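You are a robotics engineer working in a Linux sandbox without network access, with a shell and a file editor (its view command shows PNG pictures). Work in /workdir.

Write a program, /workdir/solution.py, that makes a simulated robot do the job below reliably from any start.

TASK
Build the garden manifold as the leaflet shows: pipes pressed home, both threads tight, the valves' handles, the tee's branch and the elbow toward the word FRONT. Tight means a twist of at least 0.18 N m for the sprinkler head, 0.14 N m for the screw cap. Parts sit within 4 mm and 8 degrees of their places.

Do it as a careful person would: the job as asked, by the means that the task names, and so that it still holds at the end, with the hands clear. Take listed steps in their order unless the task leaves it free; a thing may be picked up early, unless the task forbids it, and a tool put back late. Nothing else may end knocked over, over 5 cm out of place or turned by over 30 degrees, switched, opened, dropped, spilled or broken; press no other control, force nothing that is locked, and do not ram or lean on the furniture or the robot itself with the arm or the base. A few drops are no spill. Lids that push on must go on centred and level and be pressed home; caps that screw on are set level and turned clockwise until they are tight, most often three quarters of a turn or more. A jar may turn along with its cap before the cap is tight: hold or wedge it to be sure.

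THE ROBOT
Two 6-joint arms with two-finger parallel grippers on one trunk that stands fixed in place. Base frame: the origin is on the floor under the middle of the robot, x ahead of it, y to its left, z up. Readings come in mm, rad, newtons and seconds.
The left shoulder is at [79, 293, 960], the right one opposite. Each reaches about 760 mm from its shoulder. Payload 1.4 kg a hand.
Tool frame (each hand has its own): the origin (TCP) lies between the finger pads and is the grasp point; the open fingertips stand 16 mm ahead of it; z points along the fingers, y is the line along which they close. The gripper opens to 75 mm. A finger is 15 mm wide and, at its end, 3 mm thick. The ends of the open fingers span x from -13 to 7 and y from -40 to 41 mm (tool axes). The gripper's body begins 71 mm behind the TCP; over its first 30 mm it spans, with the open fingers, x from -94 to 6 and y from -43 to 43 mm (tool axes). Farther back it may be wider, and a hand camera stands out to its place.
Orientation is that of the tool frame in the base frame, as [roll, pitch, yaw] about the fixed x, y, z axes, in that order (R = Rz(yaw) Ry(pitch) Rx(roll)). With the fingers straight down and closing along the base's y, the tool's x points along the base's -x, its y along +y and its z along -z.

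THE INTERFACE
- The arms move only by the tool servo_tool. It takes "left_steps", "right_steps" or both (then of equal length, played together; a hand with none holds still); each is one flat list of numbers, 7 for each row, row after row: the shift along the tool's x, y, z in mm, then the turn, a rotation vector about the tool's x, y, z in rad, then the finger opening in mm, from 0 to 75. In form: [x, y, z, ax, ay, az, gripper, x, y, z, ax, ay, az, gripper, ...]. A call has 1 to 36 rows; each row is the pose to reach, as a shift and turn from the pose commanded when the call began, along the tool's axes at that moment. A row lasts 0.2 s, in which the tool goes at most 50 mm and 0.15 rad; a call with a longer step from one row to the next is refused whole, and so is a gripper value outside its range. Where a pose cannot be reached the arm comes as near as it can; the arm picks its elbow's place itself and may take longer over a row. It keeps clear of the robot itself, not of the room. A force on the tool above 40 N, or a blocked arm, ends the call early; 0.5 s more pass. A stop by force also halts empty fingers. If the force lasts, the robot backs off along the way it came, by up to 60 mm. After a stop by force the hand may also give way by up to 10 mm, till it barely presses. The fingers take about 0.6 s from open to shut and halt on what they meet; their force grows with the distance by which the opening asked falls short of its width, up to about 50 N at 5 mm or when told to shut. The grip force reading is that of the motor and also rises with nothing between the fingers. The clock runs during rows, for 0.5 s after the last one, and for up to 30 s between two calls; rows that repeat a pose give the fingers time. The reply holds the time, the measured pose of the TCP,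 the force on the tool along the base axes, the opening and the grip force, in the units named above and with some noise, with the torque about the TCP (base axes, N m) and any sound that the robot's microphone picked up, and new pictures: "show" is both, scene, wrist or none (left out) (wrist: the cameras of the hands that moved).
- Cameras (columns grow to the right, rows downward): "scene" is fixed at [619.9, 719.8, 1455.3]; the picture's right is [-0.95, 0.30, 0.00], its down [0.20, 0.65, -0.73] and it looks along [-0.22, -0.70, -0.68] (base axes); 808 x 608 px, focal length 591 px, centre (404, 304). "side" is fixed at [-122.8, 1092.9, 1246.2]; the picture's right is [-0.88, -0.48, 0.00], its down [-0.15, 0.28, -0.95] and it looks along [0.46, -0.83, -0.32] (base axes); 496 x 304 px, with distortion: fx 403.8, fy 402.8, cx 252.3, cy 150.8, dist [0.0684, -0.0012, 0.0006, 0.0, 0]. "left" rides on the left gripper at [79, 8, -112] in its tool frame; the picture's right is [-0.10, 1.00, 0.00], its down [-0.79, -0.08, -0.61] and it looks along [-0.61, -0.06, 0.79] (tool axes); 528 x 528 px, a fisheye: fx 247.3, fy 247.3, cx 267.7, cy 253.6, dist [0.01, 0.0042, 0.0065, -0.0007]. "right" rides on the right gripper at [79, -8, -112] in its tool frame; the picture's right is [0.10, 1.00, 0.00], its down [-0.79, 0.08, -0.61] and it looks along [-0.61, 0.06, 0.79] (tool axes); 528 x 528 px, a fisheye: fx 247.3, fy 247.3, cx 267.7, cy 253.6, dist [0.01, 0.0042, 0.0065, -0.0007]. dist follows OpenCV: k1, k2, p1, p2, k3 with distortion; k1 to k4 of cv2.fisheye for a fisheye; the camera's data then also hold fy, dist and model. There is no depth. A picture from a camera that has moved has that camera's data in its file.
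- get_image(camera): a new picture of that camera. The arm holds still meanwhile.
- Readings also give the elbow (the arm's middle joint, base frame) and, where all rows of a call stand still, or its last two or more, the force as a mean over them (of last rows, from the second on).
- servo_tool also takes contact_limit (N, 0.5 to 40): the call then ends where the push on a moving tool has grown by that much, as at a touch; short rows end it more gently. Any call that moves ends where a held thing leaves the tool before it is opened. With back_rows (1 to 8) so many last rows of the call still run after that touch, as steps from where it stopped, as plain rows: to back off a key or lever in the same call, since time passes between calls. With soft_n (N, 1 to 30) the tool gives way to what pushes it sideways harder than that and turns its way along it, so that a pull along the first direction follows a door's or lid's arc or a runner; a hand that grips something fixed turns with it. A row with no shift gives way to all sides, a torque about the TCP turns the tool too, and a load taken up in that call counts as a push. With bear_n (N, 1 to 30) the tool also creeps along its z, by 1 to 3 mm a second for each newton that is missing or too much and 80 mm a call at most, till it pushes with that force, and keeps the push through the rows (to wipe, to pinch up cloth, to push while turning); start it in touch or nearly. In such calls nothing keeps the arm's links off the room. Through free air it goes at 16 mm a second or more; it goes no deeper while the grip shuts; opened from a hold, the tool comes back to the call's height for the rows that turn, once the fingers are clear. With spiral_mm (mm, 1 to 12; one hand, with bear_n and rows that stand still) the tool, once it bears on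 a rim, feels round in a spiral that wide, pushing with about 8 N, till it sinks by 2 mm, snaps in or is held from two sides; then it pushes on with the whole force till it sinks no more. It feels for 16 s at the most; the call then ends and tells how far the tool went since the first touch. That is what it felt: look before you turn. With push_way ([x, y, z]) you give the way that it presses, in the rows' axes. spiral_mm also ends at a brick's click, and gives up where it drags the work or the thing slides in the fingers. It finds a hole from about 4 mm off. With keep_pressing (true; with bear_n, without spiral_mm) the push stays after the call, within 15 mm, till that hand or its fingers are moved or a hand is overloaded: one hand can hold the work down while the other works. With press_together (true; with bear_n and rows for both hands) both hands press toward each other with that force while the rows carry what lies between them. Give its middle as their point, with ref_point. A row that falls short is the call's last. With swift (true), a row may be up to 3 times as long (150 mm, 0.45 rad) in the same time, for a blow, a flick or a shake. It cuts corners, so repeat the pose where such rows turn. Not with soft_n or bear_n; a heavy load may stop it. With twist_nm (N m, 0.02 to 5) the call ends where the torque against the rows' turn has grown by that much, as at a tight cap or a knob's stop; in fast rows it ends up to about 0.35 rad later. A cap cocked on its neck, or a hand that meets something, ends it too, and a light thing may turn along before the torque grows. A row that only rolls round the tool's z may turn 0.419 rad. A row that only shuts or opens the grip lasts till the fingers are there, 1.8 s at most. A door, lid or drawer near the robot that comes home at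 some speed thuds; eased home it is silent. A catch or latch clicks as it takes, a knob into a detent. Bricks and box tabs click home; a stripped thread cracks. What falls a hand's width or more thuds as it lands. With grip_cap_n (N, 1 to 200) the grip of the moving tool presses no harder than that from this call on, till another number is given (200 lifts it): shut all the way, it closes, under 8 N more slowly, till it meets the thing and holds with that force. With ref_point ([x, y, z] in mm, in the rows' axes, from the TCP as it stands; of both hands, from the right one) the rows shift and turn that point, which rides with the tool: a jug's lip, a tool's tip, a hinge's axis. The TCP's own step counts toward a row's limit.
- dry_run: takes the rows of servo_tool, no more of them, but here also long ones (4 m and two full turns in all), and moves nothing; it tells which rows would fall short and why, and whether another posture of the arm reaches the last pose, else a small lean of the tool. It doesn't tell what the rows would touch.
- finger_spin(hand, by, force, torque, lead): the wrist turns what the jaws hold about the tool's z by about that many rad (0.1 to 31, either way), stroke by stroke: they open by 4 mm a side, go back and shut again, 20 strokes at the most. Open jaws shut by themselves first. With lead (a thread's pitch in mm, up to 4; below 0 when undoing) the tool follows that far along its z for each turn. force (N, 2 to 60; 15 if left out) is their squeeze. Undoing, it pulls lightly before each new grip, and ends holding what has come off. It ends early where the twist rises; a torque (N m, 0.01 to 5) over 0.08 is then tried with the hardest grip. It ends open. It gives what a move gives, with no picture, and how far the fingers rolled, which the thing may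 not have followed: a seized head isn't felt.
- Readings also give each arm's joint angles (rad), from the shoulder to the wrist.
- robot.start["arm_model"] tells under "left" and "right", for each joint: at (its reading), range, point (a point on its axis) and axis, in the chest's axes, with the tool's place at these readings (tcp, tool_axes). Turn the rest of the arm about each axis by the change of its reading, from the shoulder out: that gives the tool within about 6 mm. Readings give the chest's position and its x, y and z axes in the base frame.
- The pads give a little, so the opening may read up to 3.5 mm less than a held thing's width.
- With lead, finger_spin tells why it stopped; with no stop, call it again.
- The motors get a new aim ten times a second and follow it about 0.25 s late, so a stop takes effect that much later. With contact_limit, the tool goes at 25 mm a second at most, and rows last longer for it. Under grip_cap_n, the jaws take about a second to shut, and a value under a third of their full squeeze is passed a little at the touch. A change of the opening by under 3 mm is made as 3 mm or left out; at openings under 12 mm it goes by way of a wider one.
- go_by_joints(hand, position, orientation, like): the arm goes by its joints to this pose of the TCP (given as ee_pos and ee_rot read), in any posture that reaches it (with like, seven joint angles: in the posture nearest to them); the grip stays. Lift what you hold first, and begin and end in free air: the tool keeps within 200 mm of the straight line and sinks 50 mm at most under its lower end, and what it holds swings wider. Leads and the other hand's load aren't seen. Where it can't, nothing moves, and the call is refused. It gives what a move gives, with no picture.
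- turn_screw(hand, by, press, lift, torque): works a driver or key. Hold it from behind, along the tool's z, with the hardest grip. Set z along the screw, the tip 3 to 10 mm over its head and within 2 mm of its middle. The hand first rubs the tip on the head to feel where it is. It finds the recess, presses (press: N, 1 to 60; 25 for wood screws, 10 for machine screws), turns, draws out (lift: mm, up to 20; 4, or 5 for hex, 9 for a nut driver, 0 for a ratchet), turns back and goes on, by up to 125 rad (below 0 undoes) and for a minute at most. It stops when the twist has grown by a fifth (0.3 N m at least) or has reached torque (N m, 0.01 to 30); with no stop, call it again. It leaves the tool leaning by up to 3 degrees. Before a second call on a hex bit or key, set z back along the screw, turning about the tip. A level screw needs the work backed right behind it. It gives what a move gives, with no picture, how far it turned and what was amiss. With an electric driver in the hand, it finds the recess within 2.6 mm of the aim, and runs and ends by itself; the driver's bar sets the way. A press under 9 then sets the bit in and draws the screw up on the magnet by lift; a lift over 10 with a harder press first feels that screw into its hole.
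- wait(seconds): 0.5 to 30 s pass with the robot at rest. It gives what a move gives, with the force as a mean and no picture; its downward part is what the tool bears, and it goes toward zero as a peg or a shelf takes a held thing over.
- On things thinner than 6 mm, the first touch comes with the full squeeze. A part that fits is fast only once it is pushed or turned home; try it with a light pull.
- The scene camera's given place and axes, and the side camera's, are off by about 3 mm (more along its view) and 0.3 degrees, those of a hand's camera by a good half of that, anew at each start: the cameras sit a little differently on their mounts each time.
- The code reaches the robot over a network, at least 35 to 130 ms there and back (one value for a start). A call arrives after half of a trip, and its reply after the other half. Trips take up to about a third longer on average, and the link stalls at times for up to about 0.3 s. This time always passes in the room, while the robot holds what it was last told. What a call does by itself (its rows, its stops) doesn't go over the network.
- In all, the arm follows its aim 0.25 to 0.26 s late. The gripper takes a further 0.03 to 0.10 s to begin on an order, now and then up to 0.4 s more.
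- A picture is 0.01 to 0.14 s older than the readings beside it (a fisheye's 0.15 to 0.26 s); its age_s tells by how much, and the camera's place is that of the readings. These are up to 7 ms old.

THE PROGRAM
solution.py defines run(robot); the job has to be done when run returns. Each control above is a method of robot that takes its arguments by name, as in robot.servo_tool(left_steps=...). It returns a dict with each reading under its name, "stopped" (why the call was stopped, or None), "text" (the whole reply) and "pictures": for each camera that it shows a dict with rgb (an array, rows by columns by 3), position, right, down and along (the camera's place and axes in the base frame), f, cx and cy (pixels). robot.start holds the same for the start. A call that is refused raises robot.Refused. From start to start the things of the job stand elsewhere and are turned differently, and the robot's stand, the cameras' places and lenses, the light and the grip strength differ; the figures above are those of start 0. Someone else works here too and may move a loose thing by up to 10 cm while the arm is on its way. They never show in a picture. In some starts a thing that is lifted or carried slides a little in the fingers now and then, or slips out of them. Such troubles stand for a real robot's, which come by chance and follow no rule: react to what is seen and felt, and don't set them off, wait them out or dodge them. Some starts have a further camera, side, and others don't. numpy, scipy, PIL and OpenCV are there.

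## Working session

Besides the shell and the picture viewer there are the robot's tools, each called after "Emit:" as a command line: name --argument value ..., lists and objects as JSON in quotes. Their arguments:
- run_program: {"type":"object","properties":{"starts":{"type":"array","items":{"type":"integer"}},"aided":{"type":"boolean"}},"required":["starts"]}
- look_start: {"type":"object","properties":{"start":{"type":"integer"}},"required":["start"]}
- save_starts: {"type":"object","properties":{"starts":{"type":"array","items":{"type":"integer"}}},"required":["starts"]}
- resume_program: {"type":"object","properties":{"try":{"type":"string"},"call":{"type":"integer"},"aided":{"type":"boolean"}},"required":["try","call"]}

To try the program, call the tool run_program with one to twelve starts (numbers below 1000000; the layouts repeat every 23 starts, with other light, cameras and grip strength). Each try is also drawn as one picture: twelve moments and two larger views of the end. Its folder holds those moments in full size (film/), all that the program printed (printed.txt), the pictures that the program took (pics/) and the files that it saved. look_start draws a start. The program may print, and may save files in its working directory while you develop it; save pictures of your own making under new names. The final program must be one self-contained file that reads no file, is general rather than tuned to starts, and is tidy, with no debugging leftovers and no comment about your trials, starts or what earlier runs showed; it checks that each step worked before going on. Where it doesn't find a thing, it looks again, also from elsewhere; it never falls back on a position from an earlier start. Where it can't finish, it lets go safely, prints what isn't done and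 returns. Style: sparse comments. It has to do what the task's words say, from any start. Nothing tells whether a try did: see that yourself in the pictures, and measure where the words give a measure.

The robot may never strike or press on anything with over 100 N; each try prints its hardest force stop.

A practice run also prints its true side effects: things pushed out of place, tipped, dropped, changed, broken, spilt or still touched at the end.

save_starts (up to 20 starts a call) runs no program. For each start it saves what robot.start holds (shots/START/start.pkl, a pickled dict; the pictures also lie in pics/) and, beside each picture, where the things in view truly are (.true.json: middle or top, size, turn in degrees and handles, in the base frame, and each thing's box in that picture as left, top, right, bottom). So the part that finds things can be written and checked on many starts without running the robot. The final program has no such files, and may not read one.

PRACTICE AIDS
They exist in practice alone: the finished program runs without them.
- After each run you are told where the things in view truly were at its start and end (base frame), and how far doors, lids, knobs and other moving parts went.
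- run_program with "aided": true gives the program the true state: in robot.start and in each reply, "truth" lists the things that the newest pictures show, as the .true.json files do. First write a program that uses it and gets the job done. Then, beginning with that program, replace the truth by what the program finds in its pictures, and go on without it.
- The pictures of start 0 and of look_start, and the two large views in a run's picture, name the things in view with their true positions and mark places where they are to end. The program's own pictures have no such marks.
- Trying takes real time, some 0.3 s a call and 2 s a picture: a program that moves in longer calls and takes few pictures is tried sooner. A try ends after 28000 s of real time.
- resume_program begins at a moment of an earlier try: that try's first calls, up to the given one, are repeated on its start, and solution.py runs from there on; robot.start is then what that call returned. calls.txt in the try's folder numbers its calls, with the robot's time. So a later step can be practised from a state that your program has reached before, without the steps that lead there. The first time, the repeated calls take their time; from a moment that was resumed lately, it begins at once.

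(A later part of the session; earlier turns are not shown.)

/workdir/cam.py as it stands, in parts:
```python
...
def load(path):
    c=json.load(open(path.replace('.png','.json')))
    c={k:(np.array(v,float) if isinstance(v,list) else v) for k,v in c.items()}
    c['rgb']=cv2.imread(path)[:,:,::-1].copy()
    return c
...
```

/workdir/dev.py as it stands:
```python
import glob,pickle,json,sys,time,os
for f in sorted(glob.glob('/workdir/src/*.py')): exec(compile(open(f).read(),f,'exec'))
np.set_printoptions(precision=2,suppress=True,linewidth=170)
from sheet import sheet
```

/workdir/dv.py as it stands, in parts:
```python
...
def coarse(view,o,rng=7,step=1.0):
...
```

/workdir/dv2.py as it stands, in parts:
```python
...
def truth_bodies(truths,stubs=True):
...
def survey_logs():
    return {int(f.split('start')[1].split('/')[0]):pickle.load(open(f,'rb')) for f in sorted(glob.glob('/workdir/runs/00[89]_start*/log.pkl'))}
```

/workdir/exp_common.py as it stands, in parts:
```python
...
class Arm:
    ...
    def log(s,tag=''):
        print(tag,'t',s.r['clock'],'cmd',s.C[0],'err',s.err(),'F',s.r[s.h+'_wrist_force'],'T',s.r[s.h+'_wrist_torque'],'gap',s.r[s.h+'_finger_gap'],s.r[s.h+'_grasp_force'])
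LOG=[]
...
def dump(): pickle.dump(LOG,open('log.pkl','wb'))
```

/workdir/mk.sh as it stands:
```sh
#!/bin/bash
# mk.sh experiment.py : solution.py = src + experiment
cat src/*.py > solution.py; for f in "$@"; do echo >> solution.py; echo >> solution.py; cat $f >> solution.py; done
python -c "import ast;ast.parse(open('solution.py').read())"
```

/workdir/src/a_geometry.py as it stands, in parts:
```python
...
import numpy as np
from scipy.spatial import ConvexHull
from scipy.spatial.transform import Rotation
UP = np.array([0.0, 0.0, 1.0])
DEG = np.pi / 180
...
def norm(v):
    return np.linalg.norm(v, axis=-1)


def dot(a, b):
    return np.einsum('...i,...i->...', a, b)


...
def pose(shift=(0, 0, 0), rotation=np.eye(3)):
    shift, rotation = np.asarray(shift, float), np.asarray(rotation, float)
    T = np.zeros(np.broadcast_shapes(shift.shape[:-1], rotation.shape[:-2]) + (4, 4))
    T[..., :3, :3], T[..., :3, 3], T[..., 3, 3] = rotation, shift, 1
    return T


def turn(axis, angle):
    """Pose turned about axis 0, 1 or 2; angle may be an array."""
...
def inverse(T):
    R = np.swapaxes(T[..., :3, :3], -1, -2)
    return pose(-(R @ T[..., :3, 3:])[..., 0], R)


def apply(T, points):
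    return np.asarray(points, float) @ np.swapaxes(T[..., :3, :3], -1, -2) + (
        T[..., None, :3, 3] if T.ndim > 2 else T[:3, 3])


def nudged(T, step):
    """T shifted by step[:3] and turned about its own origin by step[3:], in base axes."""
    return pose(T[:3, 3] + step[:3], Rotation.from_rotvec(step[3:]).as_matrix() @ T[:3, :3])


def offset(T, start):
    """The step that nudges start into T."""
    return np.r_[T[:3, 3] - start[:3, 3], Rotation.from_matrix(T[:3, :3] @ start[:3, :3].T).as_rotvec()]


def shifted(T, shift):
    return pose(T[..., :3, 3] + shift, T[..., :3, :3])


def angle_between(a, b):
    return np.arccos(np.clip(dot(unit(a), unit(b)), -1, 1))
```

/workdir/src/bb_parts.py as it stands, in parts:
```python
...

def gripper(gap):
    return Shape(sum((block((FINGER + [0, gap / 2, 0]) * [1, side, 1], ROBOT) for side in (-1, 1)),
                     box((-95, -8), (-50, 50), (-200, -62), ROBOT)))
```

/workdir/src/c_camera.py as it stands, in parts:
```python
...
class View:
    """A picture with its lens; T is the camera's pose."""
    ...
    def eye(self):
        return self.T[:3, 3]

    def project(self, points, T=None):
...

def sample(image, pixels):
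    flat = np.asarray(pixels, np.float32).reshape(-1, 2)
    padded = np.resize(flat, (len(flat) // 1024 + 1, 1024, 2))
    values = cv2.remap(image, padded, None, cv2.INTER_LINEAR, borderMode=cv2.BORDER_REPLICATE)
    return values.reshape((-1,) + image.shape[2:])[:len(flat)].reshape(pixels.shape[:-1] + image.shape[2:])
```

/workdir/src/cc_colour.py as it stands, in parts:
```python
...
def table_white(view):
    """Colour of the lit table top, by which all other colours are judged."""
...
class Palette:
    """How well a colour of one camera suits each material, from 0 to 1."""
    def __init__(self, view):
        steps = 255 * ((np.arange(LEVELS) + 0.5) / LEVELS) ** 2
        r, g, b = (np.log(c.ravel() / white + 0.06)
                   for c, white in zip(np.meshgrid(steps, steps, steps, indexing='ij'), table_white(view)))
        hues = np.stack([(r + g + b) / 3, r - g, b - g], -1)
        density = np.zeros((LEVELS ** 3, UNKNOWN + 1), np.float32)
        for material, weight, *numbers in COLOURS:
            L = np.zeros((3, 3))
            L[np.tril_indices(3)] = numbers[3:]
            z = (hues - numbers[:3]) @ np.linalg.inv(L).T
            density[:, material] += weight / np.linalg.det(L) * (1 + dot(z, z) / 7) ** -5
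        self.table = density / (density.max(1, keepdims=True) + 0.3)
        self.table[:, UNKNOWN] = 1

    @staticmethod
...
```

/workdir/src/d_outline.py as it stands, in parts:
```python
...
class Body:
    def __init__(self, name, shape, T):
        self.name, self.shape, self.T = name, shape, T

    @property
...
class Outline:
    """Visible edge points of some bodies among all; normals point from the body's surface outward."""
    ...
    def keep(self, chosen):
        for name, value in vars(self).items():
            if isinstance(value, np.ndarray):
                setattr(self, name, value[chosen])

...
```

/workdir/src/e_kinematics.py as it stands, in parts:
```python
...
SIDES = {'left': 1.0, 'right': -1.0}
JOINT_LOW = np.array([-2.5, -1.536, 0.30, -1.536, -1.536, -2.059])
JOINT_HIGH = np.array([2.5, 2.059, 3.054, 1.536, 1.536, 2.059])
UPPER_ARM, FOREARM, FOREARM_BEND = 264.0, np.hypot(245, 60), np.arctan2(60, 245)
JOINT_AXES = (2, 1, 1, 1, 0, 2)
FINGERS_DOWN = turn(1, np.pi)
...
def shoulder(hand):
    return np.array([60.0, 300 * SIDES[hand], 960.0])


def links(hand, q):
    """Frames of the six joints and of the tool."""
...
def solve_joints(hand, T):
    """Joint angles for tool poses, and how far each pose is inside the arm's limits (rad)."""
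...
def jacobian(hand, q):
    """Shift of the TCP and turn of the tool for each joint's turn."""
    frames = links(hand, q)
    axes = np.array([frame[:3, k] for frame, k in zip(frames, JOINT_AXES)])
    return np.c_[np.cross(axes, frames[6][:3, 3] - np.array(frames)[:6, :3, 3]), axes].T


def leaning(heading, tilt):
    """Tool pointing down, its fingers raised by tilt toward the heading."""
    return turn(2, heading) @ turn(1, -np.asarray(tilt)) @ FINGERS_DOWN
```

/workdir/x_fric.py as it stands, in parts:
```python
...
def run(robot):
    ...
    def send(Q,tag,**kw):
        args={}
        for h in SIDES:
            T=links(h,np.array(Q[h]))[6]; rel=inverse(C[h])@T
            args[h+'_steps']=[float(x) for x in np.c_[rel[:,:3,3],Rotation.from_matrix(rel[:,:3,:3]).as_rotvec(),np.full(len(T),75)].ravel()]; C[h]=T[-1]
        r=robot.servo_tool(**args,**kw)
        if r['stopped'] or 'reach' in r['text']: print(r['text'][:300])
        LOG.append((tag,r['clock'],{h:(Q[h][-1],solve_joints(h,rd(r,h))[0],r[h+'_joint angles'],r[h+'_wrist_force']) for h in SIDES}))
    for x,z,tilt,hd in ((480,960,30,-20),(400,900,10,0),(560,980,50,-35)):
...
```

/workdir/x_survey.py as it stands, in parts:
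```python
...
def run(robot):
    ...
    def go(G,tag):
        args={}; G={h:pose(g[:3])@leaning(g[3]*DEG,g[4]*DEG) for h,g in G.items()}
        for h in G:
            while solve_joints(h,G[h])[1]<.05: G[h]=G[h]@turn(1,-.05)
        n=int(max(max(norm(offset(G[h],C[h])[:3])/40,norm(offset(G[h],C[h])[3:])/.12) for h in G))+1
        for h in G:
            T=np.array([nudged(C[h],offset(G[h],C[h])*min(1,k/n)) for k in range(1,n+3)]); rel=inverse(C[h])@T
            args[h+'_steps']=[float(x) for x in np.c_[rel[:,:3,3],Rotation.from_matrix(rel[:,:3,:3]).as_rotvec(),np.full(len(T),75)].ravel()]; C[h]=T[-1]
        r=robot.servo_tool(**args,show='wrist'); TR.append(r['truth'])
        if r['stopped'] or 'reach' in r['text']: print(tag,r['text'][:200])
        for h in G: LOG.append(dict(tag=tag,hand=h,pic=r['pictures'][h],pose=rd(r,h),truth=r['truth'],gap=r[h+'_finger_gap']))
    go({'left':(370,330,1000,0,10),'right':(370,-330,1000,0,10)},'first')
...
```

View /workdir/v/a.png

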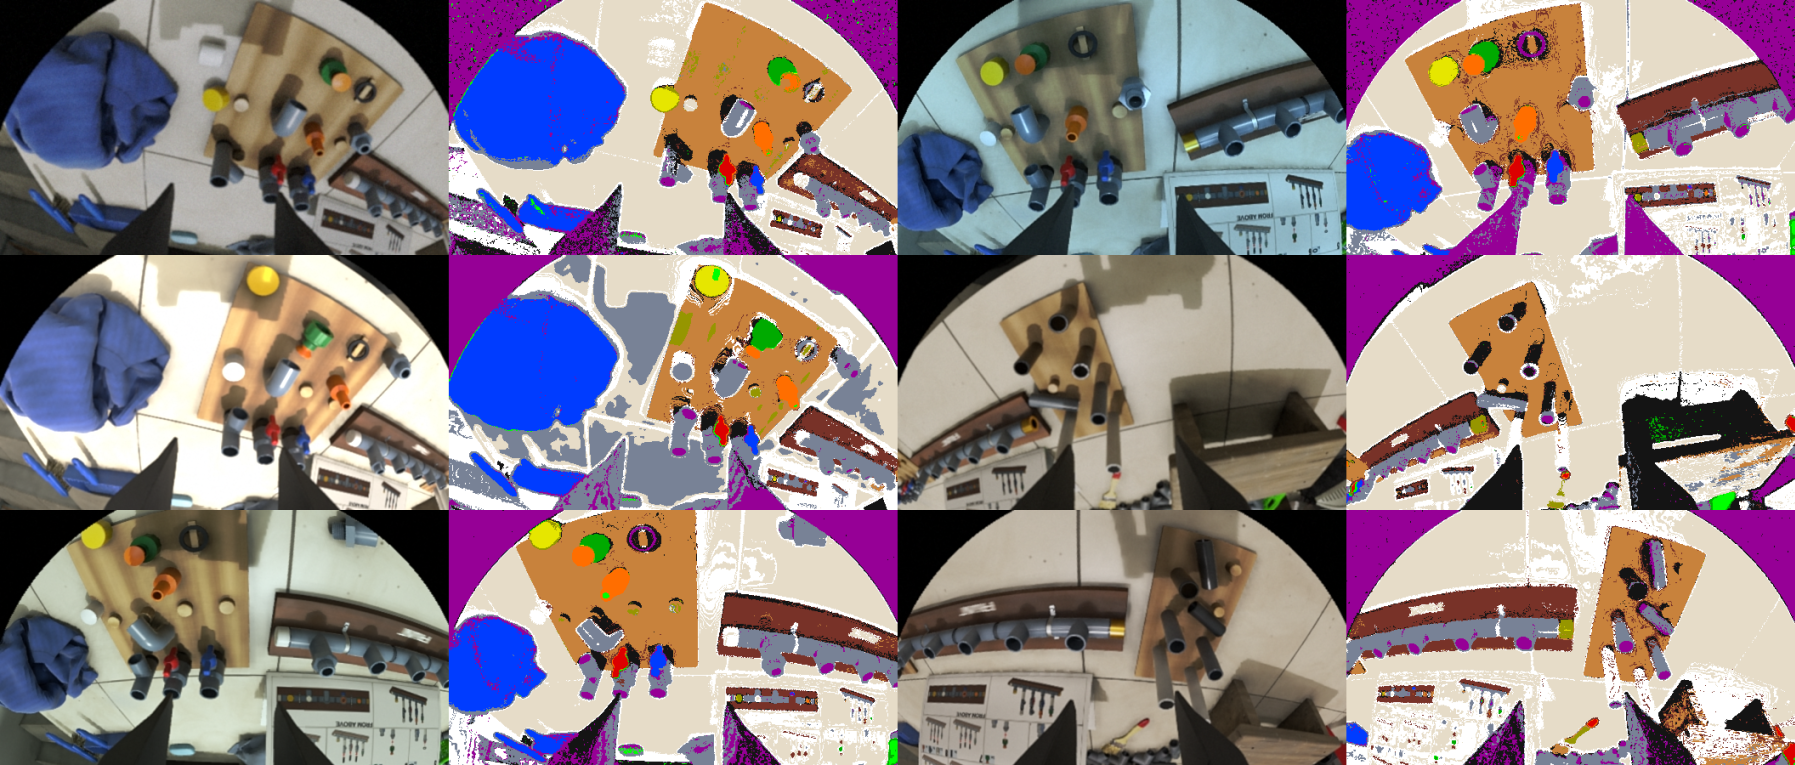

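```bash
cd /workdir && python - <<'E'
s=open('src/cc_colour.py').read()
s=s.replace('''        r, g, b = (np.log(c.ravel() / white + 0.06)
                   for c, white in zip(np.meshgrid(steps, steps, steps, indexing='ij'), table_white(view)))
''','''        rgb = np.stack(np.meshgrid(steps, steps, steps, indexing='ij'), -1).reshape(-1, 3)
        r, g, b = np.log(rgb / table_white(view) + 0.06).T
''')
s=s.replace('''        self.table[:, UNKNOWN] = 1
''','''        clipped = (rgb.max(1) > 245) & (rgb.min(1) > 200)
        self.table[np.ix_(clipped, [TABLE, WHITE, GREY])] = 1, 1, 0.1
        self.table[:, BLACK] = np.maximum(self.table[:, BLACK], 0.6 * self.table[:, HOLE])
        self.table[:, HOLE] = np.maximum(self.table[:, HOLE], 0.3 * self.table[:, BLACK])
        self.table[:, ROBOT] = self.table[:, [BLACK, HOLE]].max(1)
''')
open('src/cc_colour.py','w').write(s)
E
cat > src/f_match.py <<'E'


# ---------------------------------------------------------------- matching outlines to a picture

class Matches:
    """The picture's edges across each outline point, weighed by contrast and by the colours on both sides."""

    def __init__(self, view, outline, reach):
        self.view, self.outline = view, outline
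        steps, normals = np.arange(-reach - 2.5, reach + 2.6, 0.5), outline.normals
        self.start = view.project(outline.points())
        line = self.start[:, None] + steps[:, None] * normals[:, None]
        aside = 0.8 * normals[:, None, ::-1] * [1, -1]
        rgb = (sample(view.rgb, line + aside) + sample(view.rgb, line - aside)) / 2
        linear = 255 * (rgb / 255) ** 1.7
        slope = norm(linear[:, 2:] - linear[:, :-2])
        slope = (slope[:, 2:] + 2 * slope[:, 1:-1] + slope[:, :-2]) / 4
        before, here, after = slope[:, 1:-3], slope[:, 2:-2], slope[:, 3:-1]
        peak = (here > before) & (here >= after)
        self.offsets = steps[4:-4] + peak * 0.25 * (before - after) / np.minimum(before - 2 * here + after, -1e-6)
        light = rgb[:, 4:-4].mean(-1)
        contrast = here / (1.7 * ((light + 10) / 255) ** 0.7 * (light + 40))
        index, table = view.palette.index(rgb), view.palette.table
        own, other = outline.inner[:, None], outline.outer[:, None]
        inner = table[index[:, :-8], own]
        outer = np.where(other == UNKNOWN, 1 - 0.6 * table[index[:, 8:], own], table[index[:, 8:], other])
        self.strength = (peak * contrast ** 2 / (contrast ** 2 + 0.1 ** 2) * np.minimum(contrast / 0.6 + 0.6, 1.2)
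                         * (0.08 + 0.92 * inner ** 0.4) * (0.3 + 0.7 * outer ** 0.3))

    def residuals(self, pixels, sigma):
        """For each point at pixels: the way to its edge and the trust in that."""
        way = self.offsets - dot(pixels - self.start, self.outline.normals)[:, None]
        weights = self.strength * np.exp(-0.5 * (way / np.reshape(sigma, (-1, 1))) ** 2)
        total = weights.sum(1) + 1e-9
        return dot(weights, way) / total, total / (total + 0.15) * np.minimum(1, dot(weights, self.strength) / total)

    def slopes(self):
        """Pixels of the points, and how each moves across its edge for a twist about the base's origin."""
        points = self.outline.points()
        pixels = self.view.project(points + np.vstack([np.zeros(3), 0.01 * np.eye(3)])[:, None])
        G = dot(pixels[1:] - pixels[0], self.outline.normals).T / 0.01
        return pixels[0], np.c_[G, np.cross(points, G)]

    def support(self, body):
        """Share of the body's visible outline that the picture bears out, and that outline's length."""
        own = self.outline.owner == self.outline.among.index(body)
        length = self.outline.length * own
        trust = self.residuals(self.view.project(self.outline.points()), 1.0)[1]
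        return (trust @ length) / (length.sum() + 1e-6), length.sum()


def about(point):
    """Turns a twist about this point into one about the base's origin."""
    A = np.eye(6)
    A[:3, 3:] = np.cross(point, np.eye(3)).T
    return A


def both_axes(T):
    return np.kron(np.eye(2), T[:3, :3])


def spread(shift, angle):
    """Covariance of a pose from its deviations in mm and degrees."""
    return np.diag(np.r_[np.broadcast_to(shift, 3), np.broadcast_to(angle, 3) * DEG] ** 2)
E
cat > src/g_world.py <<'E'


# ---------------------------------------------------------------- what is known of the room and the arms

class World:
    """A Kalman filter over the arms' errors and the poses of all things."""

    def __init__(self):
        self.x, self.P = np.zeros(0), np.zeros((0, 0))
        self.arms, self.bodies = {}, []

    def extend(self, mean, covariance):
        slots = len(self.x) + np.arange(len(mean))
        self.x, self.P = np.r_[self.x, mean], block_diag(self.P, covariance)
        return slots

    def put(self, body, T, covariance, holder=None):
        """Starts the body's estimate anew at T; in a hand it is kept, like the covariance, in the tool's frame."""
        if body.slots is None:
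            body.slots = self.extend(np.zeros(6), covariance)
        if body not in self.bodies:
            self.bodies.append(body)
        self.x[body.slots] = self.P[body.slots] = self.P[:, body.slots] = 0
        self.P[np.ix_(body.slots, body.slots)] = covariance
        body.holder, body.anchor, body.T = holder, inverse(holder.T) @ T if holder else T, T

    def doubt(self, body, covariance):
        self.P[np.ix_(body.slots, body.slots)] += covariance

    def refresh(self):
        for arm in self.arms.values():
            arm.T = arm.true_pose(arm.q, arm.lash)
        for body in self.bodies:
            T = nudged(body.anchor, self.x[body.slots])
            body.T = body.holder.T @ T if body.holder else T

    def sensitivity(self, body):
        """The body's twist for each change of the state."""
        S = body.holder.sensitivity() if body.holder else np.zeros((6, len(self.x)))
        if body.slots is not None:
            S[:, body.slots] = about(body.T[:3, 3]) @ (both_axes(body.holder.T) if body.holder else np.eye(6))
        return S

    def observe(self, arm, view, skip=()):
        """Fits the state to a picture; returns each body's support in it."""
        prior, hands = self.x.copy(), [other.hand_body() for other in self.arms.values()]
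        own = hands[list(self.arms.values()).index(arm)]
        among = self.bodies + hands
        view.T, view.hands = arm.camera(), hands
        wanted = [body for body in self.bodies if body not in skip and view.may_show(body)] + [own] * (arm.gap > 60)
        covariance = self.P
        for stage, floor in enumerate((2.0, 1.3, 0.9)):
            outline = Outline(view, wanted, among) if stage != 1 else outline
            outline.keep((outline.inner != ROBOT) | (outline.pixels[:, 1] < 305))
            seen = [(body, outline.owner == among.index(body)) for body in wanted]
            relative = [self.sensitivity(body) - arm.sensitivity(camera=True) for body in wanted]
            rows, sigma = twist_rows(view, outline)[1], np.zeros(len(outline.owner))
            for (body, own_points), S in zip(seen, relative):
                sigma[own_points] = dot(rows[own_points] @ (S @ covariance @ S.T), rows[own_points])
            sigma = np.clip(np.sqrt(sigma) * 0.6 ** stage, floor, 6.0 / 2 ** stage)
            matches = Matches(view, outline, np.ceil(2 * sigma.max(initial=1.5)))
            for _ in range(3):
                pixels, rows = twist_rows(view, outline)
                way, trust = matches.residuals(pixels, sigma)
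                weights = trust * outline.length / 3 / np.maximum(sigma, 1) ** 2
                H, g = np.zeros_like(self.P), np.zeros_like(self.x)
                for (body, own_points), S in zip(seen, relative):
                    J, A = rows[own_points], about(body.centre)
                    information = J.T @ (J * weights[own_points, None])
                    blunt = np.linalg.inv(np.eye(6) + information @ A @ MODEL_ERROR @ A.T)
                    H += S.T @ blunt @ information @ S
                    g += S.T @ blunt @ J.T @ (weights * way)[own_points]
                gain = np.linalg.solve(np.eye(len(g)) + self.P @ H, self.P)
                self.x = prior + gain @ (g + H @ (self.x - prior))
                self.refresh()
                view.T, own.T = arm.camera(), arm.T
        self.P = (gain + gain.T) / 2
        return {body: matches.support(body) for body in wanted}


MODEL_ERROR = spread(0.15, 0.25)
E
python - <<'E'
s=open('/workdir/src/f_match.py').read()
i=s.index("    def slopes(self):"); j=s.index("    def support(self")
s=s[:i]+s[j:]
s=s.replace('''def about(point):''','''def twist_rows(view, outline):
    """Pixels of the outline's points, and how each moves across its edge for a twist about the base's origin."""
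    points = outline.points()
    pixels = view.project(points + np.vstack([np.zeros(3), 0.01 * np.eye(3)])[:, None])
    G = dot(pixels[1:] - pixels[0], outline.normals).T / 0.01
    return pixels[0], np.c_[G, np.cross(points, G)]


def about(point):''')
open('/workdir/src/f_match.py','w').write(s)
s=open('/workdir/src/a_geometry.py').read()
s=s.replace("from scipy.spatial import ConvexHull","from scipy.linalg import block_diag\nfrom scipy.spatial import ConvexHull")
open('/workdir/src/a_geometry.py','w').write(s)
s=open('/workdir/src/d_outline.py').read()
s=s.replace('''    def __init__(self, name, shape, T):
        self.name, self.shape, self.T = name, shape, T
''','''    def __init__(self, name, shape, T, holder=None):
        self.name, self.shape, self.T, self.holder = name, shape, T, holder
        self.slots = self.anchor = None
''')
open('/workdir/src/d_outline.py','w').write(s)
s=open('/workdir/src/c_camera.py').read()
s=s.replace('''

def sample(''','''
    def may_show(self, body):
        to = body.centre - self.eye
        return norm(to) < 330 + body.shape.radius and (
            angle_between(to, self.T[:3, 2]) < 1.1 + body.shape.radius / norm(to))


def sample(''')
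open('/workdir/src/c_camera.py','w').write(s)
E
cat > src/h_arm.py <<'E'


# ---------------------------------------------------------------- an arm

FRICTION = np.array([0.24, 0.70, 0.44, 0.43, 0.39, 0.36]) * DEG
BACKLASH = np.array([0.155, 0.03, 0.015, 0.005, 0.058, 0.03]) * DEG
DRIFT = spread(0.35, 0.09)
OPEN = 75.0


def read_pose(reply, hand):
    return pose(reply[hand + '_ee_pos'], Rotation.from_euler('xyz', reply[hand + '_ee_rot']).as_matrix())


class Arm:
    """Takes and gives true poses; its errors are part of the world's state."""

    def __init__(self, robot, world, hand):
        self.robot, self.world, self.hand = robot, world, hand
        self.q = solve_joints(hand, read_pose(robot.start, hand))[0]
        self.command, self.lash = self.q.copy(), np.zeros(6)
        self.gap = self.opening = robot.start[hand + '_finger_gap']
        self.mount = inverse(read_pose(robot.start, hand)) @ View(robot.start['pictures'][hand]).T
        self.palette = None
        # the joints' zero errors are taken to cancel at the tool where it points down
        down = solve_joints(hand, pose([380, 250 * SIDES[hand], 880]) @ FINGERS_DOWN)[0]
        tie = np.vstack([np.eye(6), -jacobian(hand, down)[:3]])
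        zero = np.array([0.4, 0.7, 0.4, 3, 2.5, 3]) * DEG
        slots = world.extend(tie @ [0, 0.5 * DEG, 0, 0, 0, 0], tie * zero ** 2 @ tie.T + np.diag([0] * 6 + [16] * 3))
        self.zero, self.base = slots[:6], slots[6:]
        self.sag = world.extend(np.array([0, 1.5, 1, 1.7, 2.4, 0]) * DEG, np.diag(np.array([0, 1, 1, 0.5, 0.5, 0]) * DEG) ** 2)
        self.drift = world.extend(np.zeros(6), DRIFT)
        self.seat = world.extend(np.zeros(6), spread((1.3, 1.3, 2.3), 0.18))
        self.T = self.true_pose(self.q, self.lash)
        world.arms[hand] = self

    def levers(self, q):
        """The hand's lever about each joint, in metres."""
        frames = links(self.hand, q)
        mass = (frames[6] @ [-44, 0, -90, 1])[..., :3]
        return np.stack([dot(frame[..., :3, k], np.cross(mass - frame[..., :3, 3], -UP))
                         for frame, k in zip(frames, JOINT_AXES)], -1) / 1000

    def errors(self, q, lash):
        return self.world.x[self.zero] + self.world.x[self.sag] * self.levers(q) - BACKLASH * lash

    def true_pose(self, q, lash):
        x = self.world.x
        return nudged(shifted(links(self.hand, q + self.errors(q, lash))[6], x[self.base]), x[self.drift])

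    def joints(self, T):
        """Readings at which the tool truly is at T, and the margin to the arm's limits."""
        x = self.world.x
        undone = pose(T[..., :3, 3] - x[self.base] - x[self.drift[:3]],
                      Rotation.from_rotvec(-x[self.drift[3:]]).as_matrix() @ T[..., :3, :3])
        q, margin = solve_joints(self.hand, undone)
        q = q - self.errors(q - x[self.zero], 0)
        inside = np.minimum(np.minimum(q - JOINT_LOW, JOINT_HIGH - q).min(-1), q[..., 2] - FOREARM_BEND - 0.2)
        return q, np.minimum(margin + 0.03, inside)

    def camera(self, T=None):
        step = self.world.x[self.seat]
        return (self.T if T is None else T) @ self.mount @ nudged(np.eye(4), step)

    def sensitivity(self, camera=False):
        S, A = np.zeros((6, len(self.world.x))), about(self.T[:3, 3])
        J = A @ jacobian(self.hand, self.q + self.world.x[self.zero])
        S[:, self.zero], S[:, self.sag], S[:3, self.base], S[:, self.drift] = J, J * self.levers(self.q), np.eye(3), A
        if camera:
            T = self.camera()
            S[:, self.seat] = about(T[:3, 3]) @ both_axes(T)
        return S

    def hand_body(self):
        return Body('hand', gripper(round(self.gap)), self.T, self)

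    def note(self, reply, passed=()):
        """Takes in the readings after a call that led through the joint angles passed."""
        q, world = solve_joints(self.hand, read_pose(reply, self.hand))[0], self.world
        path = np.diff(np.vstack([self.q, *passed, q]), axis=0)
        for step in path:
            self.lash = np.clip(self.lash + step / (0.1 * DEG), -1, 1)
        kept = np.exp(-(np.abs(path).sum(0) @ [500, 500, 400, 200, 150, 100]) / 80)
        world.x[self.drift] *= kept
        world.P[self.drift] *= kept
        world.P[:, self.drift] *= kept
        world.P[np.ix_(self.drift, self.drift)] += (1 - kept ** 2) * DRIFT
        self.q, self.gap = q, reply[self.hand + '_finger_gap']
        self.force = np.array(reply[self.hand + '_wrist_force'])
        self.torque = np.array(reply[self.hand + '_wrist_torque'])
        self.grip = reply[self.hand + '_grasp_force']
        world.refresh()

    def view(self, picture):
        view = View(picture)
        view.T = self.camera()
        view.palette = self.palette = self.palette or Palette(view)
        return view

    def send(self, commands, openings, **options):
        """One call through these commanded joint angles."""
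        steps = inverse(links(self.hand, self.command)[6]) @ links(self.hand, commands)[6]
        rows = np.c_[steps[:, :3, 3], Rotation.from_matrix(steps[:, :3, :3]).as_rotvec(),
                     np.broadcast_to(openings, len(steps))]
        reply = self.robot.servo_tool(**{self.hand + '_steps': np.round(rows, 5).ravel().tolist()}, **options)
        self.command, self.opening = commands[-1], rows[-1, 6]
        return reply
E
python - <<'E'
s=open('/workdir/src/bb_parts.py').read()
s=s.replace("def gripper(gap):","@lru_cache(None)\ndef gripper(gap):")
open('/workdir/src/bb_parts.py','w').write(s)
s=open('/workdir/src/a_geometry.py').read()
s="from functools import lru_cache\n\n"+s
open('/workdir/src/a_geometry.py','w').write(s)
E
cat > t4.py <<'E'
# offline test of the filter on survey logs, bodies started from truth
from dv2 import *
from dv import coarse
class Rob: pass
def reading(l): 
    h=l['hand']; return {h+'_ee_pos':l['pose'][:3,3],h+'_ee_rot':Rotation.from_matrix(l['pose'][:3,:3]).as_euler('xyz'),h+'_finger_gap':l['gap'],h+'_wrist_force':[0]*3,h+'_wrist_torque':[0]*3,h+'_grasp_force':0}
LOGS=survey_logs()
for s in map(int,sys.argv[1:]):
    L=LOGS[s]; r=Rob(); r.start={**reading(L[0]),**reading(L[1]),'pictures':{l['hand']:l['pic'] for l in L[:2]}}
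    W=World(); A={h:Arm(r,W,h) for h in SIDES}
    B=truth_bodies([l['truth'] for l in L])
    for b in B:
        b.T0=b.T
        if b.ok: W.put(b,b.T,spread((2,2,.3),(.3,.3,2)) if b.shape.radius>100 else spread((2,2,.5),(1,1,3)))
    for i,l in enumerate(L):
        a=A[l['hand']]; a.note(reading(l)); v=a.view(l['pic']); t=time.time()
        if i<2:
            T0=v.T; coarse(v,Outline(v,W.bodies,W.bodies+[a.hand_body()]),8); y=offset(v.T,T0)[3:]
            S=a.sensitivity(True)[3:]; K=W.P@S.T@np.linalg.inv(S@W.P@S.T+np.eye(3)*(1*DEG)**2); W.x+=K@y; W.P-=K@S@W.P; W.refresh(); v.T=a.camera()
        T0=v.T; sup=W.observe(a,v); d=offset(v.T,T0)
        print(s,l['tag'],l['hand'][0],'%.2fs'%(time.time()-t),d[:3],d[3:]/DEG,' '.join('%s:%d'%(b.name[:4],u*100) for b,(u,n) in sup.items() if n>40))
    for h,a in A.items(): print(h,W.x[a.zero]/DEG,W.x[a.base],W.x[a.sag]/DEG,W.x[a.seat][:3],np.sqrt(np.diag(W.P))[a.seat][:3])
    print(' '.join('%s %s'%(b.name[:5],apply(b.T,b.shape.centre)-apply(b.T0,b.shape.centre)) for b in W.bodies))
E
python t4.py 46 66
```

```text
46 first l 0.20s [-3.83 -1.06 -1.08] [ 0.32 -1.22 -0.23] head:41 pipe:47 hand:57
46 first r 0.14s [-2.99 -0.18  2.53] [ 0.27 -1.52  0.26] fitt:50 hand:61
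46 a l 0.09s [ 2.28 -2.25  4.65] [-0.35  0.1   0.32] head:43 long:60 shor:45 shor:4 long:48 stub:33 pipe:43 hand:59
46 a r 0.13s [0.51 2.18 0.32] [-0.45 -0.1   0.37] head:47 adap:46 wash:56 blue:50 red :48 tee:53 hose:43 elbo:34 spri:48 fitt:43 hand:58
46 b l 0.07s [ 1.04 -0.53 -0.53] [ 0.19 -0.   -0.  ] head:50 long:37 shor:44 long:39 pipe:41 hand:39
46 b r 0.10s [0.83 0.18 1.19] [-0.18  0.08  0.04] head:62 blue:56 red :53 tee:52 hose:30 fitt:39 hand:44
46 c l 0.09s [ 0.19  0.51 -0.91] [ 0.14 -0.02 -0.04] head:55 long:53 shor:50 shor:2 long:48 stub:55 pipe:33 hand:63
46 c r 0.14s [ 0.3  -0.43 -0.88] [-0.18  0.04  0.15] head:55 adap:24 wash:50 blue:56 red :50 tee:56 hose:38 elbo:37 spri:50 fitt:36 hand:51
46 h l 0.09s [0.44 1.31 0.  ] [0.14 0.16 0.05] head:52 long:46 shor:41 shor:3 long:27 pipe:51 hand:56
46 h r 0.11s [-0.12 -1.09 -0.24] [-0.17  0.18 -0.04] head:52 adap:50 blue:52 red :51 hose:35 fitt:71 hand:48
46 g l 0.09s [-0.81  0.29  0.86] [ 0.01 -0.03 -0.03] head:47 pipe:44 hand:50
46 g r 0.10s [ 0.29 -1.65  0.27] [-0.22  0.09 -0.01] head:50 blue:65 fitt:66 hand:54
left [-0.19 -0.37  0.27 -0.51  1.26 -2.77] [ 0.55 -4.3   1.68] [0.   0.21 0.86 1.57 2.35 0.  ] [-0.23 -1.75  0.68] [0.36 0.2  0.22]
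right [ 0.13 -0.44  0.07 -3.23 -0.55  1.71] [-11.59   1.97   4.15] [0.   1.04 1.14 1.94 2.45 0.  ] [ 1.11  0.56 -0.1 ] [0.34 0.2  0.22]
heade [0.34 0.03 0.32] adapt [ 0.21 -0.25  0.4 ] washe [-0.01  0.48  0.15] blue  [ 1.38 -0.24 -0.57] red v [ 1.17 -0.24 -0.57] tee [-0.69 -1.01 -0.41] hose  [ 0.02 -0.47  0.09] elbow [-0.59 -0.37 -0.18] long  [ 0.83 -0.17  0.31] short [ 0.4   0.29 -0.01] short [-2.6   4.3  -0.09] long  [ 0.73 -0.44  0.37] sprin [-0.09  0.37  0.51] stub  [0.32 0.05 0.37] fitti [-0.05  0.11 -0.18] pipe  [ 0.19 -1.01 -0.35]
66 first l 0.16s [-3.36 -2.26  2.  ] [ 0.8  -0.85  0.32] head:64 stub:59 pipe:61 hand:64
66 first r 0.15s [-6.09  0.13  1.77] [ 0.11 -1.09  0.44] head:62 fitt:39 hand:49
66 a l 0.08s [ 2.44 -2.17  2.36] [-0.26  0.37  0.26] head:70 long:69 shor:58 shor:55 long:63 stub:50 pipe:67 hand:62
66 a r 0.13s [ 2.97 -0.04  0.62] [ 0.48  0.36 -0.14] head:59 adap:67 wash:38 blue:44 red :56 tee:78 hose:54 elbo:41 stop:59 scre:73 fitt:51 hand:59
66 b l 0.07s [ 1.55 -0.89  0.37] [ 0.07 -0.01 -0.01] head:71 long:58 shor:52 shor:70 long:50 pipe:59 hand:44
66 b r 0.10s [-0.84 -0.61  1.87] [-0.24  0.03 -0.02] head:71 blue:63 red :60 tee:69 fitt:38 hand:38
66 c l 0.09s [ 0.49  0.35 -0.98] [ 0.07 -0.02 -0.09] head:70 long:61 shor:56 shor:53 long:62 stub:62 pipe:42 hand:71
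66 c r 0.13s [ 1.43 -0.29 -0.62] [-0.14 -0.11  0.1 ] head:69 adap:59 wash:44 blue:63 red :53 tee:73 hose:31 elbo:48 stop:18 scre:36 fitt:41 hand:51
66 h l 0.09s [ 0.76  1.14 -0.16] [ 0.14  0.17 -0.1 ] head:70 long:58 shor:63 shor:55 long:54 pipe:66 hand:67
66 h r 0.09s [ 0.23 -0.95  0.47] [-0.19  0.04  0.06] head:67 blue:63 red :55 hose:31 fitt:79 hand:39
66 g l 0.09s [ 0.43  0.24 -0.05] [0.02 0.   0.03] head:61 long:68 pipe:67 hand:61
66 g r 0.08s [ 1.02 -0.87  0.14] [-0.17 -0.01  0.  ] head:63 blue:70 fitt:69 hand:47
left [-0.4  -0.01 -0.08 -0.02  1.85  1.54] [ 0.35 -1.99  2.41] [0.   0.51 0.37 1.66 2.41 0.  ] [ 0.09 -0.03  0.37] [0.33 0.19 0.2 ]
right [-0.33 -0.53  0.12 -1.42 -0.05  2.57] [-4.04  4.39  3.02] [0.   0.72 1.76 1.97 2.41 0.  ] [-1.14 -0.51 -1.04] [0.34 0.2  0.23]
heade [0.08 0.01 0.02] adapt [-0.11  0.27  0.21] washe [-0.17  0.56  0.1 ] blue  [ 1.23 -0.07 -0.35] red v [ 1.22  0.01 -0.34] tee [ 0.06 -0.01 -0.04] hose  [ 0.02 -0.08  0.36] elbow [-0.4  -0.35 -0.3 ] stop  [ 0.08 -0.06  0.19] long  [ 0.05 -0.34  0.19] short [-0.07  0.28  0.07] short [ 0.28  0.11 -0.1 ] long  [0.24 0.42 0.28] screw [-0.23  0.17  0.31] stub  [-0.21  0.07  0.12] fitti [-0.1  -0.05 -0.05] pipe  [ 0.12 -0.6  -0.34]
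```

```bash
cd /workdir && python - <<'E'
s=open('/workdir/src/h_arm.py').read()
i=s.index("    def send(self")
s=s[:i]+'''    def send(self, commands, opening=None, **options):
        """One call through these commanded joint angles."""
        self.opening = self.opening if opening is None else opening
        steps = inverse(links(self.hand, self.command)[6]) @ links(self.hand, commands)[6]
        rows = np.c_[steps[:, :3, 3], Rotation.from_matrix(steps[:, :3, :3]).as_rotvec(), [self.opening] * len(steps)]
        self.command = commands[-1]
        return self.robot.servo_tool(**{self.hand + '_steps': np.round(rows, 5).ravel().tolist()}, **options)

    def commands(self, path, pace):
        """Rows along a path of joint angles, each ahead of it by the joints' friction."""
        rows, start, way = [], self.q, np.clip((self.command - self.q) / self.friction, -1, 1)
        for end in path:
            step = offset(*links(self.hand, np.array([end, start]))[6])
            turned = np.abs(end - start).max()
            count = int(max(norm(step[:3]) / pace, max(norm(step[3:]), turned) / 0.1)) + 1
            way = np.where(np.abs(end - start) > 0.015 * DEG, np.sign(end - start), way)
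            rows += list(np.linspace(start, end, count + 1)[1:] + self.friction * way)
            start = end
        return np.array(rows), way

    def follow(self, path, pace=30.0, look=False, **options):
        """Moves through free air along a path of joint angles."""
        before, (rows, way) = self.q, self.commands(path, pace)
        rows = np.vstack([rows] + [rows[-1]] * (3 if look else 1))
        chunks = np.array_split(rows, (len(rows) + 35) // 36)
        for chunk in chunks:
            reply = self.send(chunk, **options, **({'show': 'wrist'} if look and chunk is chunks[-1] else {}))
            if reply['stopped'] or 'out of reach' in reply['text']:
                self.note(reply)
                self.command = self.q
                return reply
        self.note(reply, path[:-1])
        moved = (self.q - (path[-2] if len(path) > 1 else before)) * way > 0.06 * DEG
        self.command = self.q + self.friction * np.where(moved, way, np.clip((self.command - self.q) / self.friction, -1, 1))
        if look:
            self.support = self.world.observe(self, self.view(reply['pictures'][self.hand]))
        return reply

    def line(self, *poses):
        """Joint angles along straight lines through the poses."""
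        points, start = [], self.T
        for T in poses:
            step = offset(T, start)
            count = int(max(norm(step[:3]) / 12, norm(step[3:]) / 0.06)) + 1
            points += [nudged(start, step * k / count) for k in range(1, count + 1)]
            start = T
        return self.joints(np.array(points))[0]

    def go(self, *poses, **options):
        return self.follow(self.line(*poses), **options)

    def hold(self, opening=None, rows=2, look=False, **options):
        reply = self.send(np.array([self.command] * rows), opening, **options, **({'show': 'wrist'} if look else {}))
        self.note(reply)
        if look:
            self.support = self.world.observe(self, self.view(reply['pictures'][self.hand]))
        return reply
'''
s=s.replace("self.palette = None\n","self.palette, self.friction = None, FRICTION * 0.95\n")
open('/workdir/src/h_arm.py','w').write(s)
E
cat > harness.py <<'E'
import pickle,hashlib,glob,os,time,traceback
np.set_printoptions(precision=2,suppress=True,linewidth=170)
def _strip(r):
    r=dict(r)
    if r.get('pictures'): r['pictures']={c:{**p,'rgb':hashlib.md5(np.ascontiguousarray(p['rgb']).tobytes()).hexdigest()} for c,p in r['pictures'].items()}
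    return r
def load_tape(folder):
    log=pickle.load(open(folder+'/tape.pkl','rb')); files={}
    for d in {folder}|set(log[0][1].get('from',[])):
        if not os.path.exists(d+'/hash.pkl'): pickle.dump({hashlib.md5(np.ascontiguousarray(cv2.imread(f)[:,:,::-1]).tobytes()).hexdigest():os.path.abspath(f) for f in glob.glob(d+'/pics/*.png')},open(d+'/hash.pkl','wb'))
        files.update(pickle.load(open(d+'/hash.pkl','rb')))
    return log,files
def _fill(r,files):
    r=dict(r)
    if r.get('pictures'): r['pictures']={c:{**p,'rgb':np.ascontiguousarray(cv2.imread(files[p['rgb']])[:,:,::-1])} for c,p in r['pictures'].items()}
    return r
class TapeEnd(BaseException): pass
class Tape:
    def __init__(self,robot,replay=None,upto=10**9):
        self.robot=robot; self.old=[]; self.Refused=robot.Refused if robot else type('Refused',(Exception,),{}); self.truth={}
        if replay:
            log,self.files=load_tape(replay); self.old=log[:upto+1]; self.start=_fill(log[0][2],self.files)
            self.log=[('start',{'from':[replay]+log[0][1].get('from',[])},log[0][2])]
        else: self.start=robot.start; self.log=[('start',{},_strip(robot.start))]
        self.see(self.start)
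    def see(self,r):
        self.last=r
        for t in r.get('truth') or []: self.truth[t['name']]=t
    @property
    def n(self): return len(self.log)-1
    def __getattr__(self,name):
        if name.startswith('_'): raise AttributeError(name)
        def call(**args):
            if len(self.log)<len(self.old):
                e=self.old[len(self.log)]; self.log.append(e)
                if e[0]!=name: print('TAPE MISMATCH',self.n,e[0],name)
                if isinstance(e[2],str): raise self.Refused(e[2])
                r=_fill(e[2],self.files)
            elif self.robot is None: raise TapeEnd()
            else:
                try: r=getattr(self.robot,name)(**args)
                except self.Refused as x: self.log.append((name,args,str(x))); raise
                self.log.append((name,args,_strip(r)))
            self.see(r); return r
        return call
    def save(self):
        if self.robot: pickle.dump(self.log,open('tape.pkl','wb'))
def said(r): return ' | '.join(l for l in r['text'].split('\n') if not l.startswith(('left_','right_','clock','chest','truth','[','{',' ')))[:400]
E
cat > x_common.py <<'E'
NAMES={'manifold header':'header','threaded adaptor':'adaptor','rubber washer':'washer','blue-handled stop valve':'blue valve','red-handled stop valve':'red valve','banded tee':'tee','spout elbow':'elbow'}
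def truth_pose(t):
    R=turn(2,t['yaw']*DEG); shape=SHAPES[NAMES.get(t['name'],t['name'])]
    if 60<t['tilt']<120: R=R@turn(1,t['tilt']*DEG)
    if t['tilt']>170: R=R@turn(0,np.pi)
    return shifted(R,np.array(t['centre'])-apply(R,shape.centre))
def aim_coarse(W,a,v):
    o=Outline(v,W.bodies,W.bodies+[a.hand_body()])
    im=cv2.GaussianBlur(np.log(v.rgb+25),(0,0),1.0); gx,gy=cv2.Sobel(im,cv2.CV_32F,1,0)/8,cv2.Sobel(im,cv2.CV_32F,0,1)/8
    p,q,c=(gx*gx).sum(2),(gx*gy).sum(2),(gy*gy).sum(2); m=np.sqrt(p+c); sat=m/(m+.08)
    E=cv2.GaussianBlur(np.dstack([(p-c)/(p+c+1e-9)*sat,2*q/(p+c+1e-9)*sat]),(0,0),2)
    k=np.random.default_rng(0).permutation(len(o.normals))[:500]; n=o.normals[k]; f=np.c_[n[:,0]**2-n[:,1]**2,2*n[:,0]*n[:,1]]*o.length[k,None]
    P=o.points()[k]; T0=v.T; p0=v.project(P); J=np.stack([(v.project(P,nudged(T0,np.r_[0,0,0,e*.02]))-v.project(P,nudged(T0,np.r_[0,0,0,-e*.02])))/.04 for e in np.eye(3)],-1)
    g=np.arange(-8,8.01)*DEG; G=np.stack(np.meshgrid(g,g,g),-1).reshape(-1,3); G=G[norm(G)<=8.8*DEG]
    y=G[(sample(E,p0+np.einsum('nij,wj->wni',J,G))*f).sum((1,2)).argmax()]
    S=a.sensitivity(True)[3:]; K=W.P@S.T@np.linalg.inv(S@W.P@S.T+np.eye(3)*(1*DEG)**2); W.x+=K@y; W.P-=K@S@W.P; W.refresh(); v.T=a.camera()
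def boot(robot):
    W=World(); A={h:Arm(robot,W,h) for h in SIDES}; R={}; TR=list(robot.start['truth'])
    for h,a in A.items():
        a.follow([a.joints(pose([370,330*SIDES[h],1000])@leaning(0,10*DEG))[0]]); R[h]=a.hold(rows=1,show='wrist'); TR+=R[h]['truth']
    for t in TR:
        n=NAMES.get(t['name'],t['name'])
        if n in SHAPES and not any(b.name==n and norm(b.centre-t['centre'])<10 for b in W.bodies):
            b=Body(n,SHAPES[n],truth_pose(t)); b.t=t
            if t['tilt']<6: W.put(b,b.T,spread((1.5,1.5,.3),(.3,.3,1)) if n=='header' else spread((1.5,1.5,.5),(1,1,3)))
    get=lambda n:[b for b in W.bodies if b.name==n]
    w=get('washer')[0]; lp=get('long pipe')
    T=pose([*w.T[:2,3],720])@turn(2,w.t['yaw']*DEG)@pose([54.55,88.15,0]); W.put(Body('fittings board',SHAPES['fittings board'],T),T,spread((2,2,.2),(.1,.1,1)))
    T=pose([*(lp[0].T[:2,3]+lp[1].T[:2,3])/2,720])@turn(2,lp[0].t['yaw']*DEG)@pose([0,-77.5,0]); W.put(Body('pipe board',SHAPES['pipe board'],T),T,spread((2,2,.2),(.1,.1,1)))
    for h,a in A.items():
        v=a.view(R[h]['pictures'][h]); aim_coarse(W,a,v); W.observe(a,v)
    x,y=w.T[:2,3]; px,py=x+90,y+637; hx,hy=get('header')[0].T[:2,3]
    for h,G in (('left',[(px-15,py+80,925,-10,20),(px-15,py-80,925,10,20),(hx-30,hy+140,930,-15,25),(330,380,1000,0,10)]),('right',[(x+72,y-145,905,10,20),(x+72,y+35,905,-10,20),(hx-30,hy-140,930,15,25),(330,-380,1000,0,10)])):
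        for g in G:
            T=pose(g[:3])@leaning(g[3]*DEG,g[4]*DEG)
            while A[h].joints(T)[1]<.05: T=T@turn(1,-.05)
            A[h].follow([A[h].joints(T)[0]],look=True)
    return W,A,get
def bearing(a,p): d=p-shoulder(a.hand); return np.arctan2(d[1],d[0])
def servo(a,fn,tol=.7,tries=5,say=True):
    for k in range(tries):
        r=a.go(fn(),look=True); e=offset(a.T,fn())
        if say: print('  servo',a.robot.n,e[:3],e[3:]/DEG,r['stopped'] or '',' '.join('%s:%d'%(b.name[:4],u*100) for b,(u,n) in a.support.items() if b.holder or b.name=='header'))
        if norm(e[:2])<tol and abs(e[2])<2*tol and norm(e[3:])<1*DEG: break
def pick(W,a,b,height,heading,tilt,opening=45,lift=50,**kw):
    G=lambda: pose(apply(b.T,[0,0,height]))@leaning(heading,tilt)
    pre=lambda d: G()@pose([0,0,-d])
    a.go(shifted(a.T,[0,0,max(0,940-a.T[2,3])]),opening=opening); a.follow([a.joints(shifted(pre(35),[0,0,60]))[0]]); a.go(pre(35),look=True); servo(a,G,1.0,3)
    r=a.hold(0,rows=1,**kw); r=a.hold(0,rows=2); print('gripped',a.robot.n,a.gap,a.grip,a.force)
    M=np.linalg.inv(about(apply(inverse(a.T),b.T[:3,3]))); W.put(b,b.T,M@spread((1,.7,1),(1.5,2,1.5))@M.T,a)
    g0=inverse(a.T)@b.T; a.go(shifted(a.T,[0,0,lift]),pace=12,look=True); e=offset(inverse(a.T)@b.T,g0); print('lifted',a.robot.n,a.gap,a.force,e[:3],e[3:]/DEG,a.support.get(b))
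def carry_pose(a,b,T,heading):
    """tool pose that has b at T, spun about its axis to the heading"""
    X=T@inverse(b.T)@a.T; y=X[:3,1]; h=np.arctan2(-y[0],y[1]); return T@turn(2,heading-h)@inverse(b.T)@a.T
def release(W,a,b,opening=45):
    a.hold(opening,rows=1); W.put(b,b.T,spread((1,1,2),2))
def run(robot):
    robot=Tape(robot,*RESUME)
    try: main(robot)
    except Exception: traceback.print_exc()
    robot.save()
E
cat > x1.py <<'E'
RESUME=()
def main(robot):
    W,A,get=boot(robot); a=A['left']; H=get('header')[0]
    order=range(4) if H.T[1,0]<0 else (3,2,1,0)
    for n,(k,b) in enumerate(zip(order,sorted(get('long pipe'),key=lambda b:b.T[0,3]))):
        S=lambda z: H.T@pose([OUTLETS[k],0,SOCKET_TOP+z]); tilt=40*DEG
        pick(W,a,b,95,bearing(a,b.T[:3,3]),tilt,lift=110)
        hd=bearing(a,S(0)[:3,3]); a.follow([a.joints(carry_pose(a,b,S(45),hd))[0]],look=True)
        servo(a,lambda: carry_pose(a,b,S(4),hd),.5)
        def rep(tag,r):
            e=inverse(S(0))@b.T; print(tag,robot.n,'pos',e[:3,3],'ax',e[:2,2]/DEG,'F',a.force,a.torque,'gap',a.gap,said(r))
        if n==0:
            T0=a.T; q0=a.q; c0=a.command
            for d in range(3,50,3):
                q=a.joints(shifted(T0,[0,0,-d]))[0]; r=a.send(np.array([q+a.friction*np.sign(q-q0)]*2)); a.note(r); rep(d,r)
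                if r['stopped'] or a.force[2]>34: break
        else:
            q=a.joints(shifted(a.T,[0,0,-6]))[0]; r=a.send(np.array([q+a.friction*np.sign(q-a.q)]*2)); a.note(r); rep('touch',r)
            r=a.hold(rows=10,bear_n=25,spiral_mm=4,push_way=(-a.T[2,:3]).tolist()); rep('spiral',r)
        a.command=a.q; 
        r=a.hold(45,rows=3); rep('open',r); W.put(b,b.T,spread((1,1,3),2)); a.hold(look=True); rep('seen',r)
        a.go(a.T@pose([0,0,-40]),look=True); rep('seen',r); print([t for t in robot.last['truth'] if t['name'] in('long pipe','manifold header')])
E
./mk.sh harness.py x_common.py x1.py; python - <<'E'
from dv2 import *
for s,L in survey_logs().items():
    B=truth_bodies([l['truth'] for l in L],False); h=[b for b in B if b.name=='header'][0]
    print(s,s%23,h.T[:2,3].round(),round(h.t['yaw']),[(b.name,round(b.t['tilt'])) for b in B if b.t and b.t['tilt']>3])
E
```

```text
46 0 [564.  48.] -90 [('elbow', 4), ('stop end', 89), ('short pipe', 90), ('screw cap', 29)]
47 1 [497.  64.] -96 [('elbow', 4), ('short pipe', 90), ('sprinkler head', 101)]
48 2 [464. -95.] -92 [('elbow', 4), ('stop end', 90), ('sprinkler head', 101)]
49 3 [516.  11.] -93 [('adaptor', 112), ('elbow', 15), ('short pipe', 90)]
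50 4 [533.  53.] -91 [('elbow', 4), ('stop end', 90)]
51 5 [410. -53.] 110 [('elbow', 4), ('short pipe', 90), ('screw cap', 35)]
52 6 [418. -44.] -86 [('adaptor', 90), ('elbow', 4), ('sprinkler head', 101), ('screw cap', 29)]
53 7 [441. 121.] -90 [('elbow', 4), ('stop end', 90), ('stub pipe', 90)]
54 8 [509. 115.] -95 [('elbow', 4), ('screw cap', 31)]
55 9 [499. -37.] -93 [('elbow', 4), ('stop end', 90)]
56 10 [520. -40.] -90 [('elbow', 4), ('short pipe', 90)]
57 11 [573.   5.] -88 [('elbow', 4), ('short pipe', 90), ('sprinkler head', 101)]
33 10 [520. -40.] -90 [('elbow', 4), ('short pipe', 90)]
38 15 [381.  65.] 113 [('elbow', 4), ('short pipe', 90)]
58 12 [450. -44.] -97 [('elbow', 4), ('stop end', 180), ('short pipe', 90)]
59 13 [530. 102.] -90 [('elbow', 4), ('screw cap', 24)]
60 14 [520. -40.] -90 [('elbow', 4)]
62 16 [570.  10.] -90 [('elbow', 90), ('short pipe', 90)]
63 17 [418. -41.] -84 [('elbow', 4), ('screw cap', 30)]
64 18 [540.  16.] -90 [('elbow', 4), ('screw cap', 31), ('stub pipe', 90)]
65 19 [451. -87.] -84 [('elbow', 4), ('stop end', 89), ('screw cap', 23)]
66 20 [497.  10.] -88 [('elbow', 4), ('sprinkler head', 101)]
67 21 [449. -43.] -84 [('elbow', 4), ('stop end', 90), ('short pipe', 90)]
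68 22 [506.   5.] -84 [('elbow', 4), ('screw cap', 22)]
```

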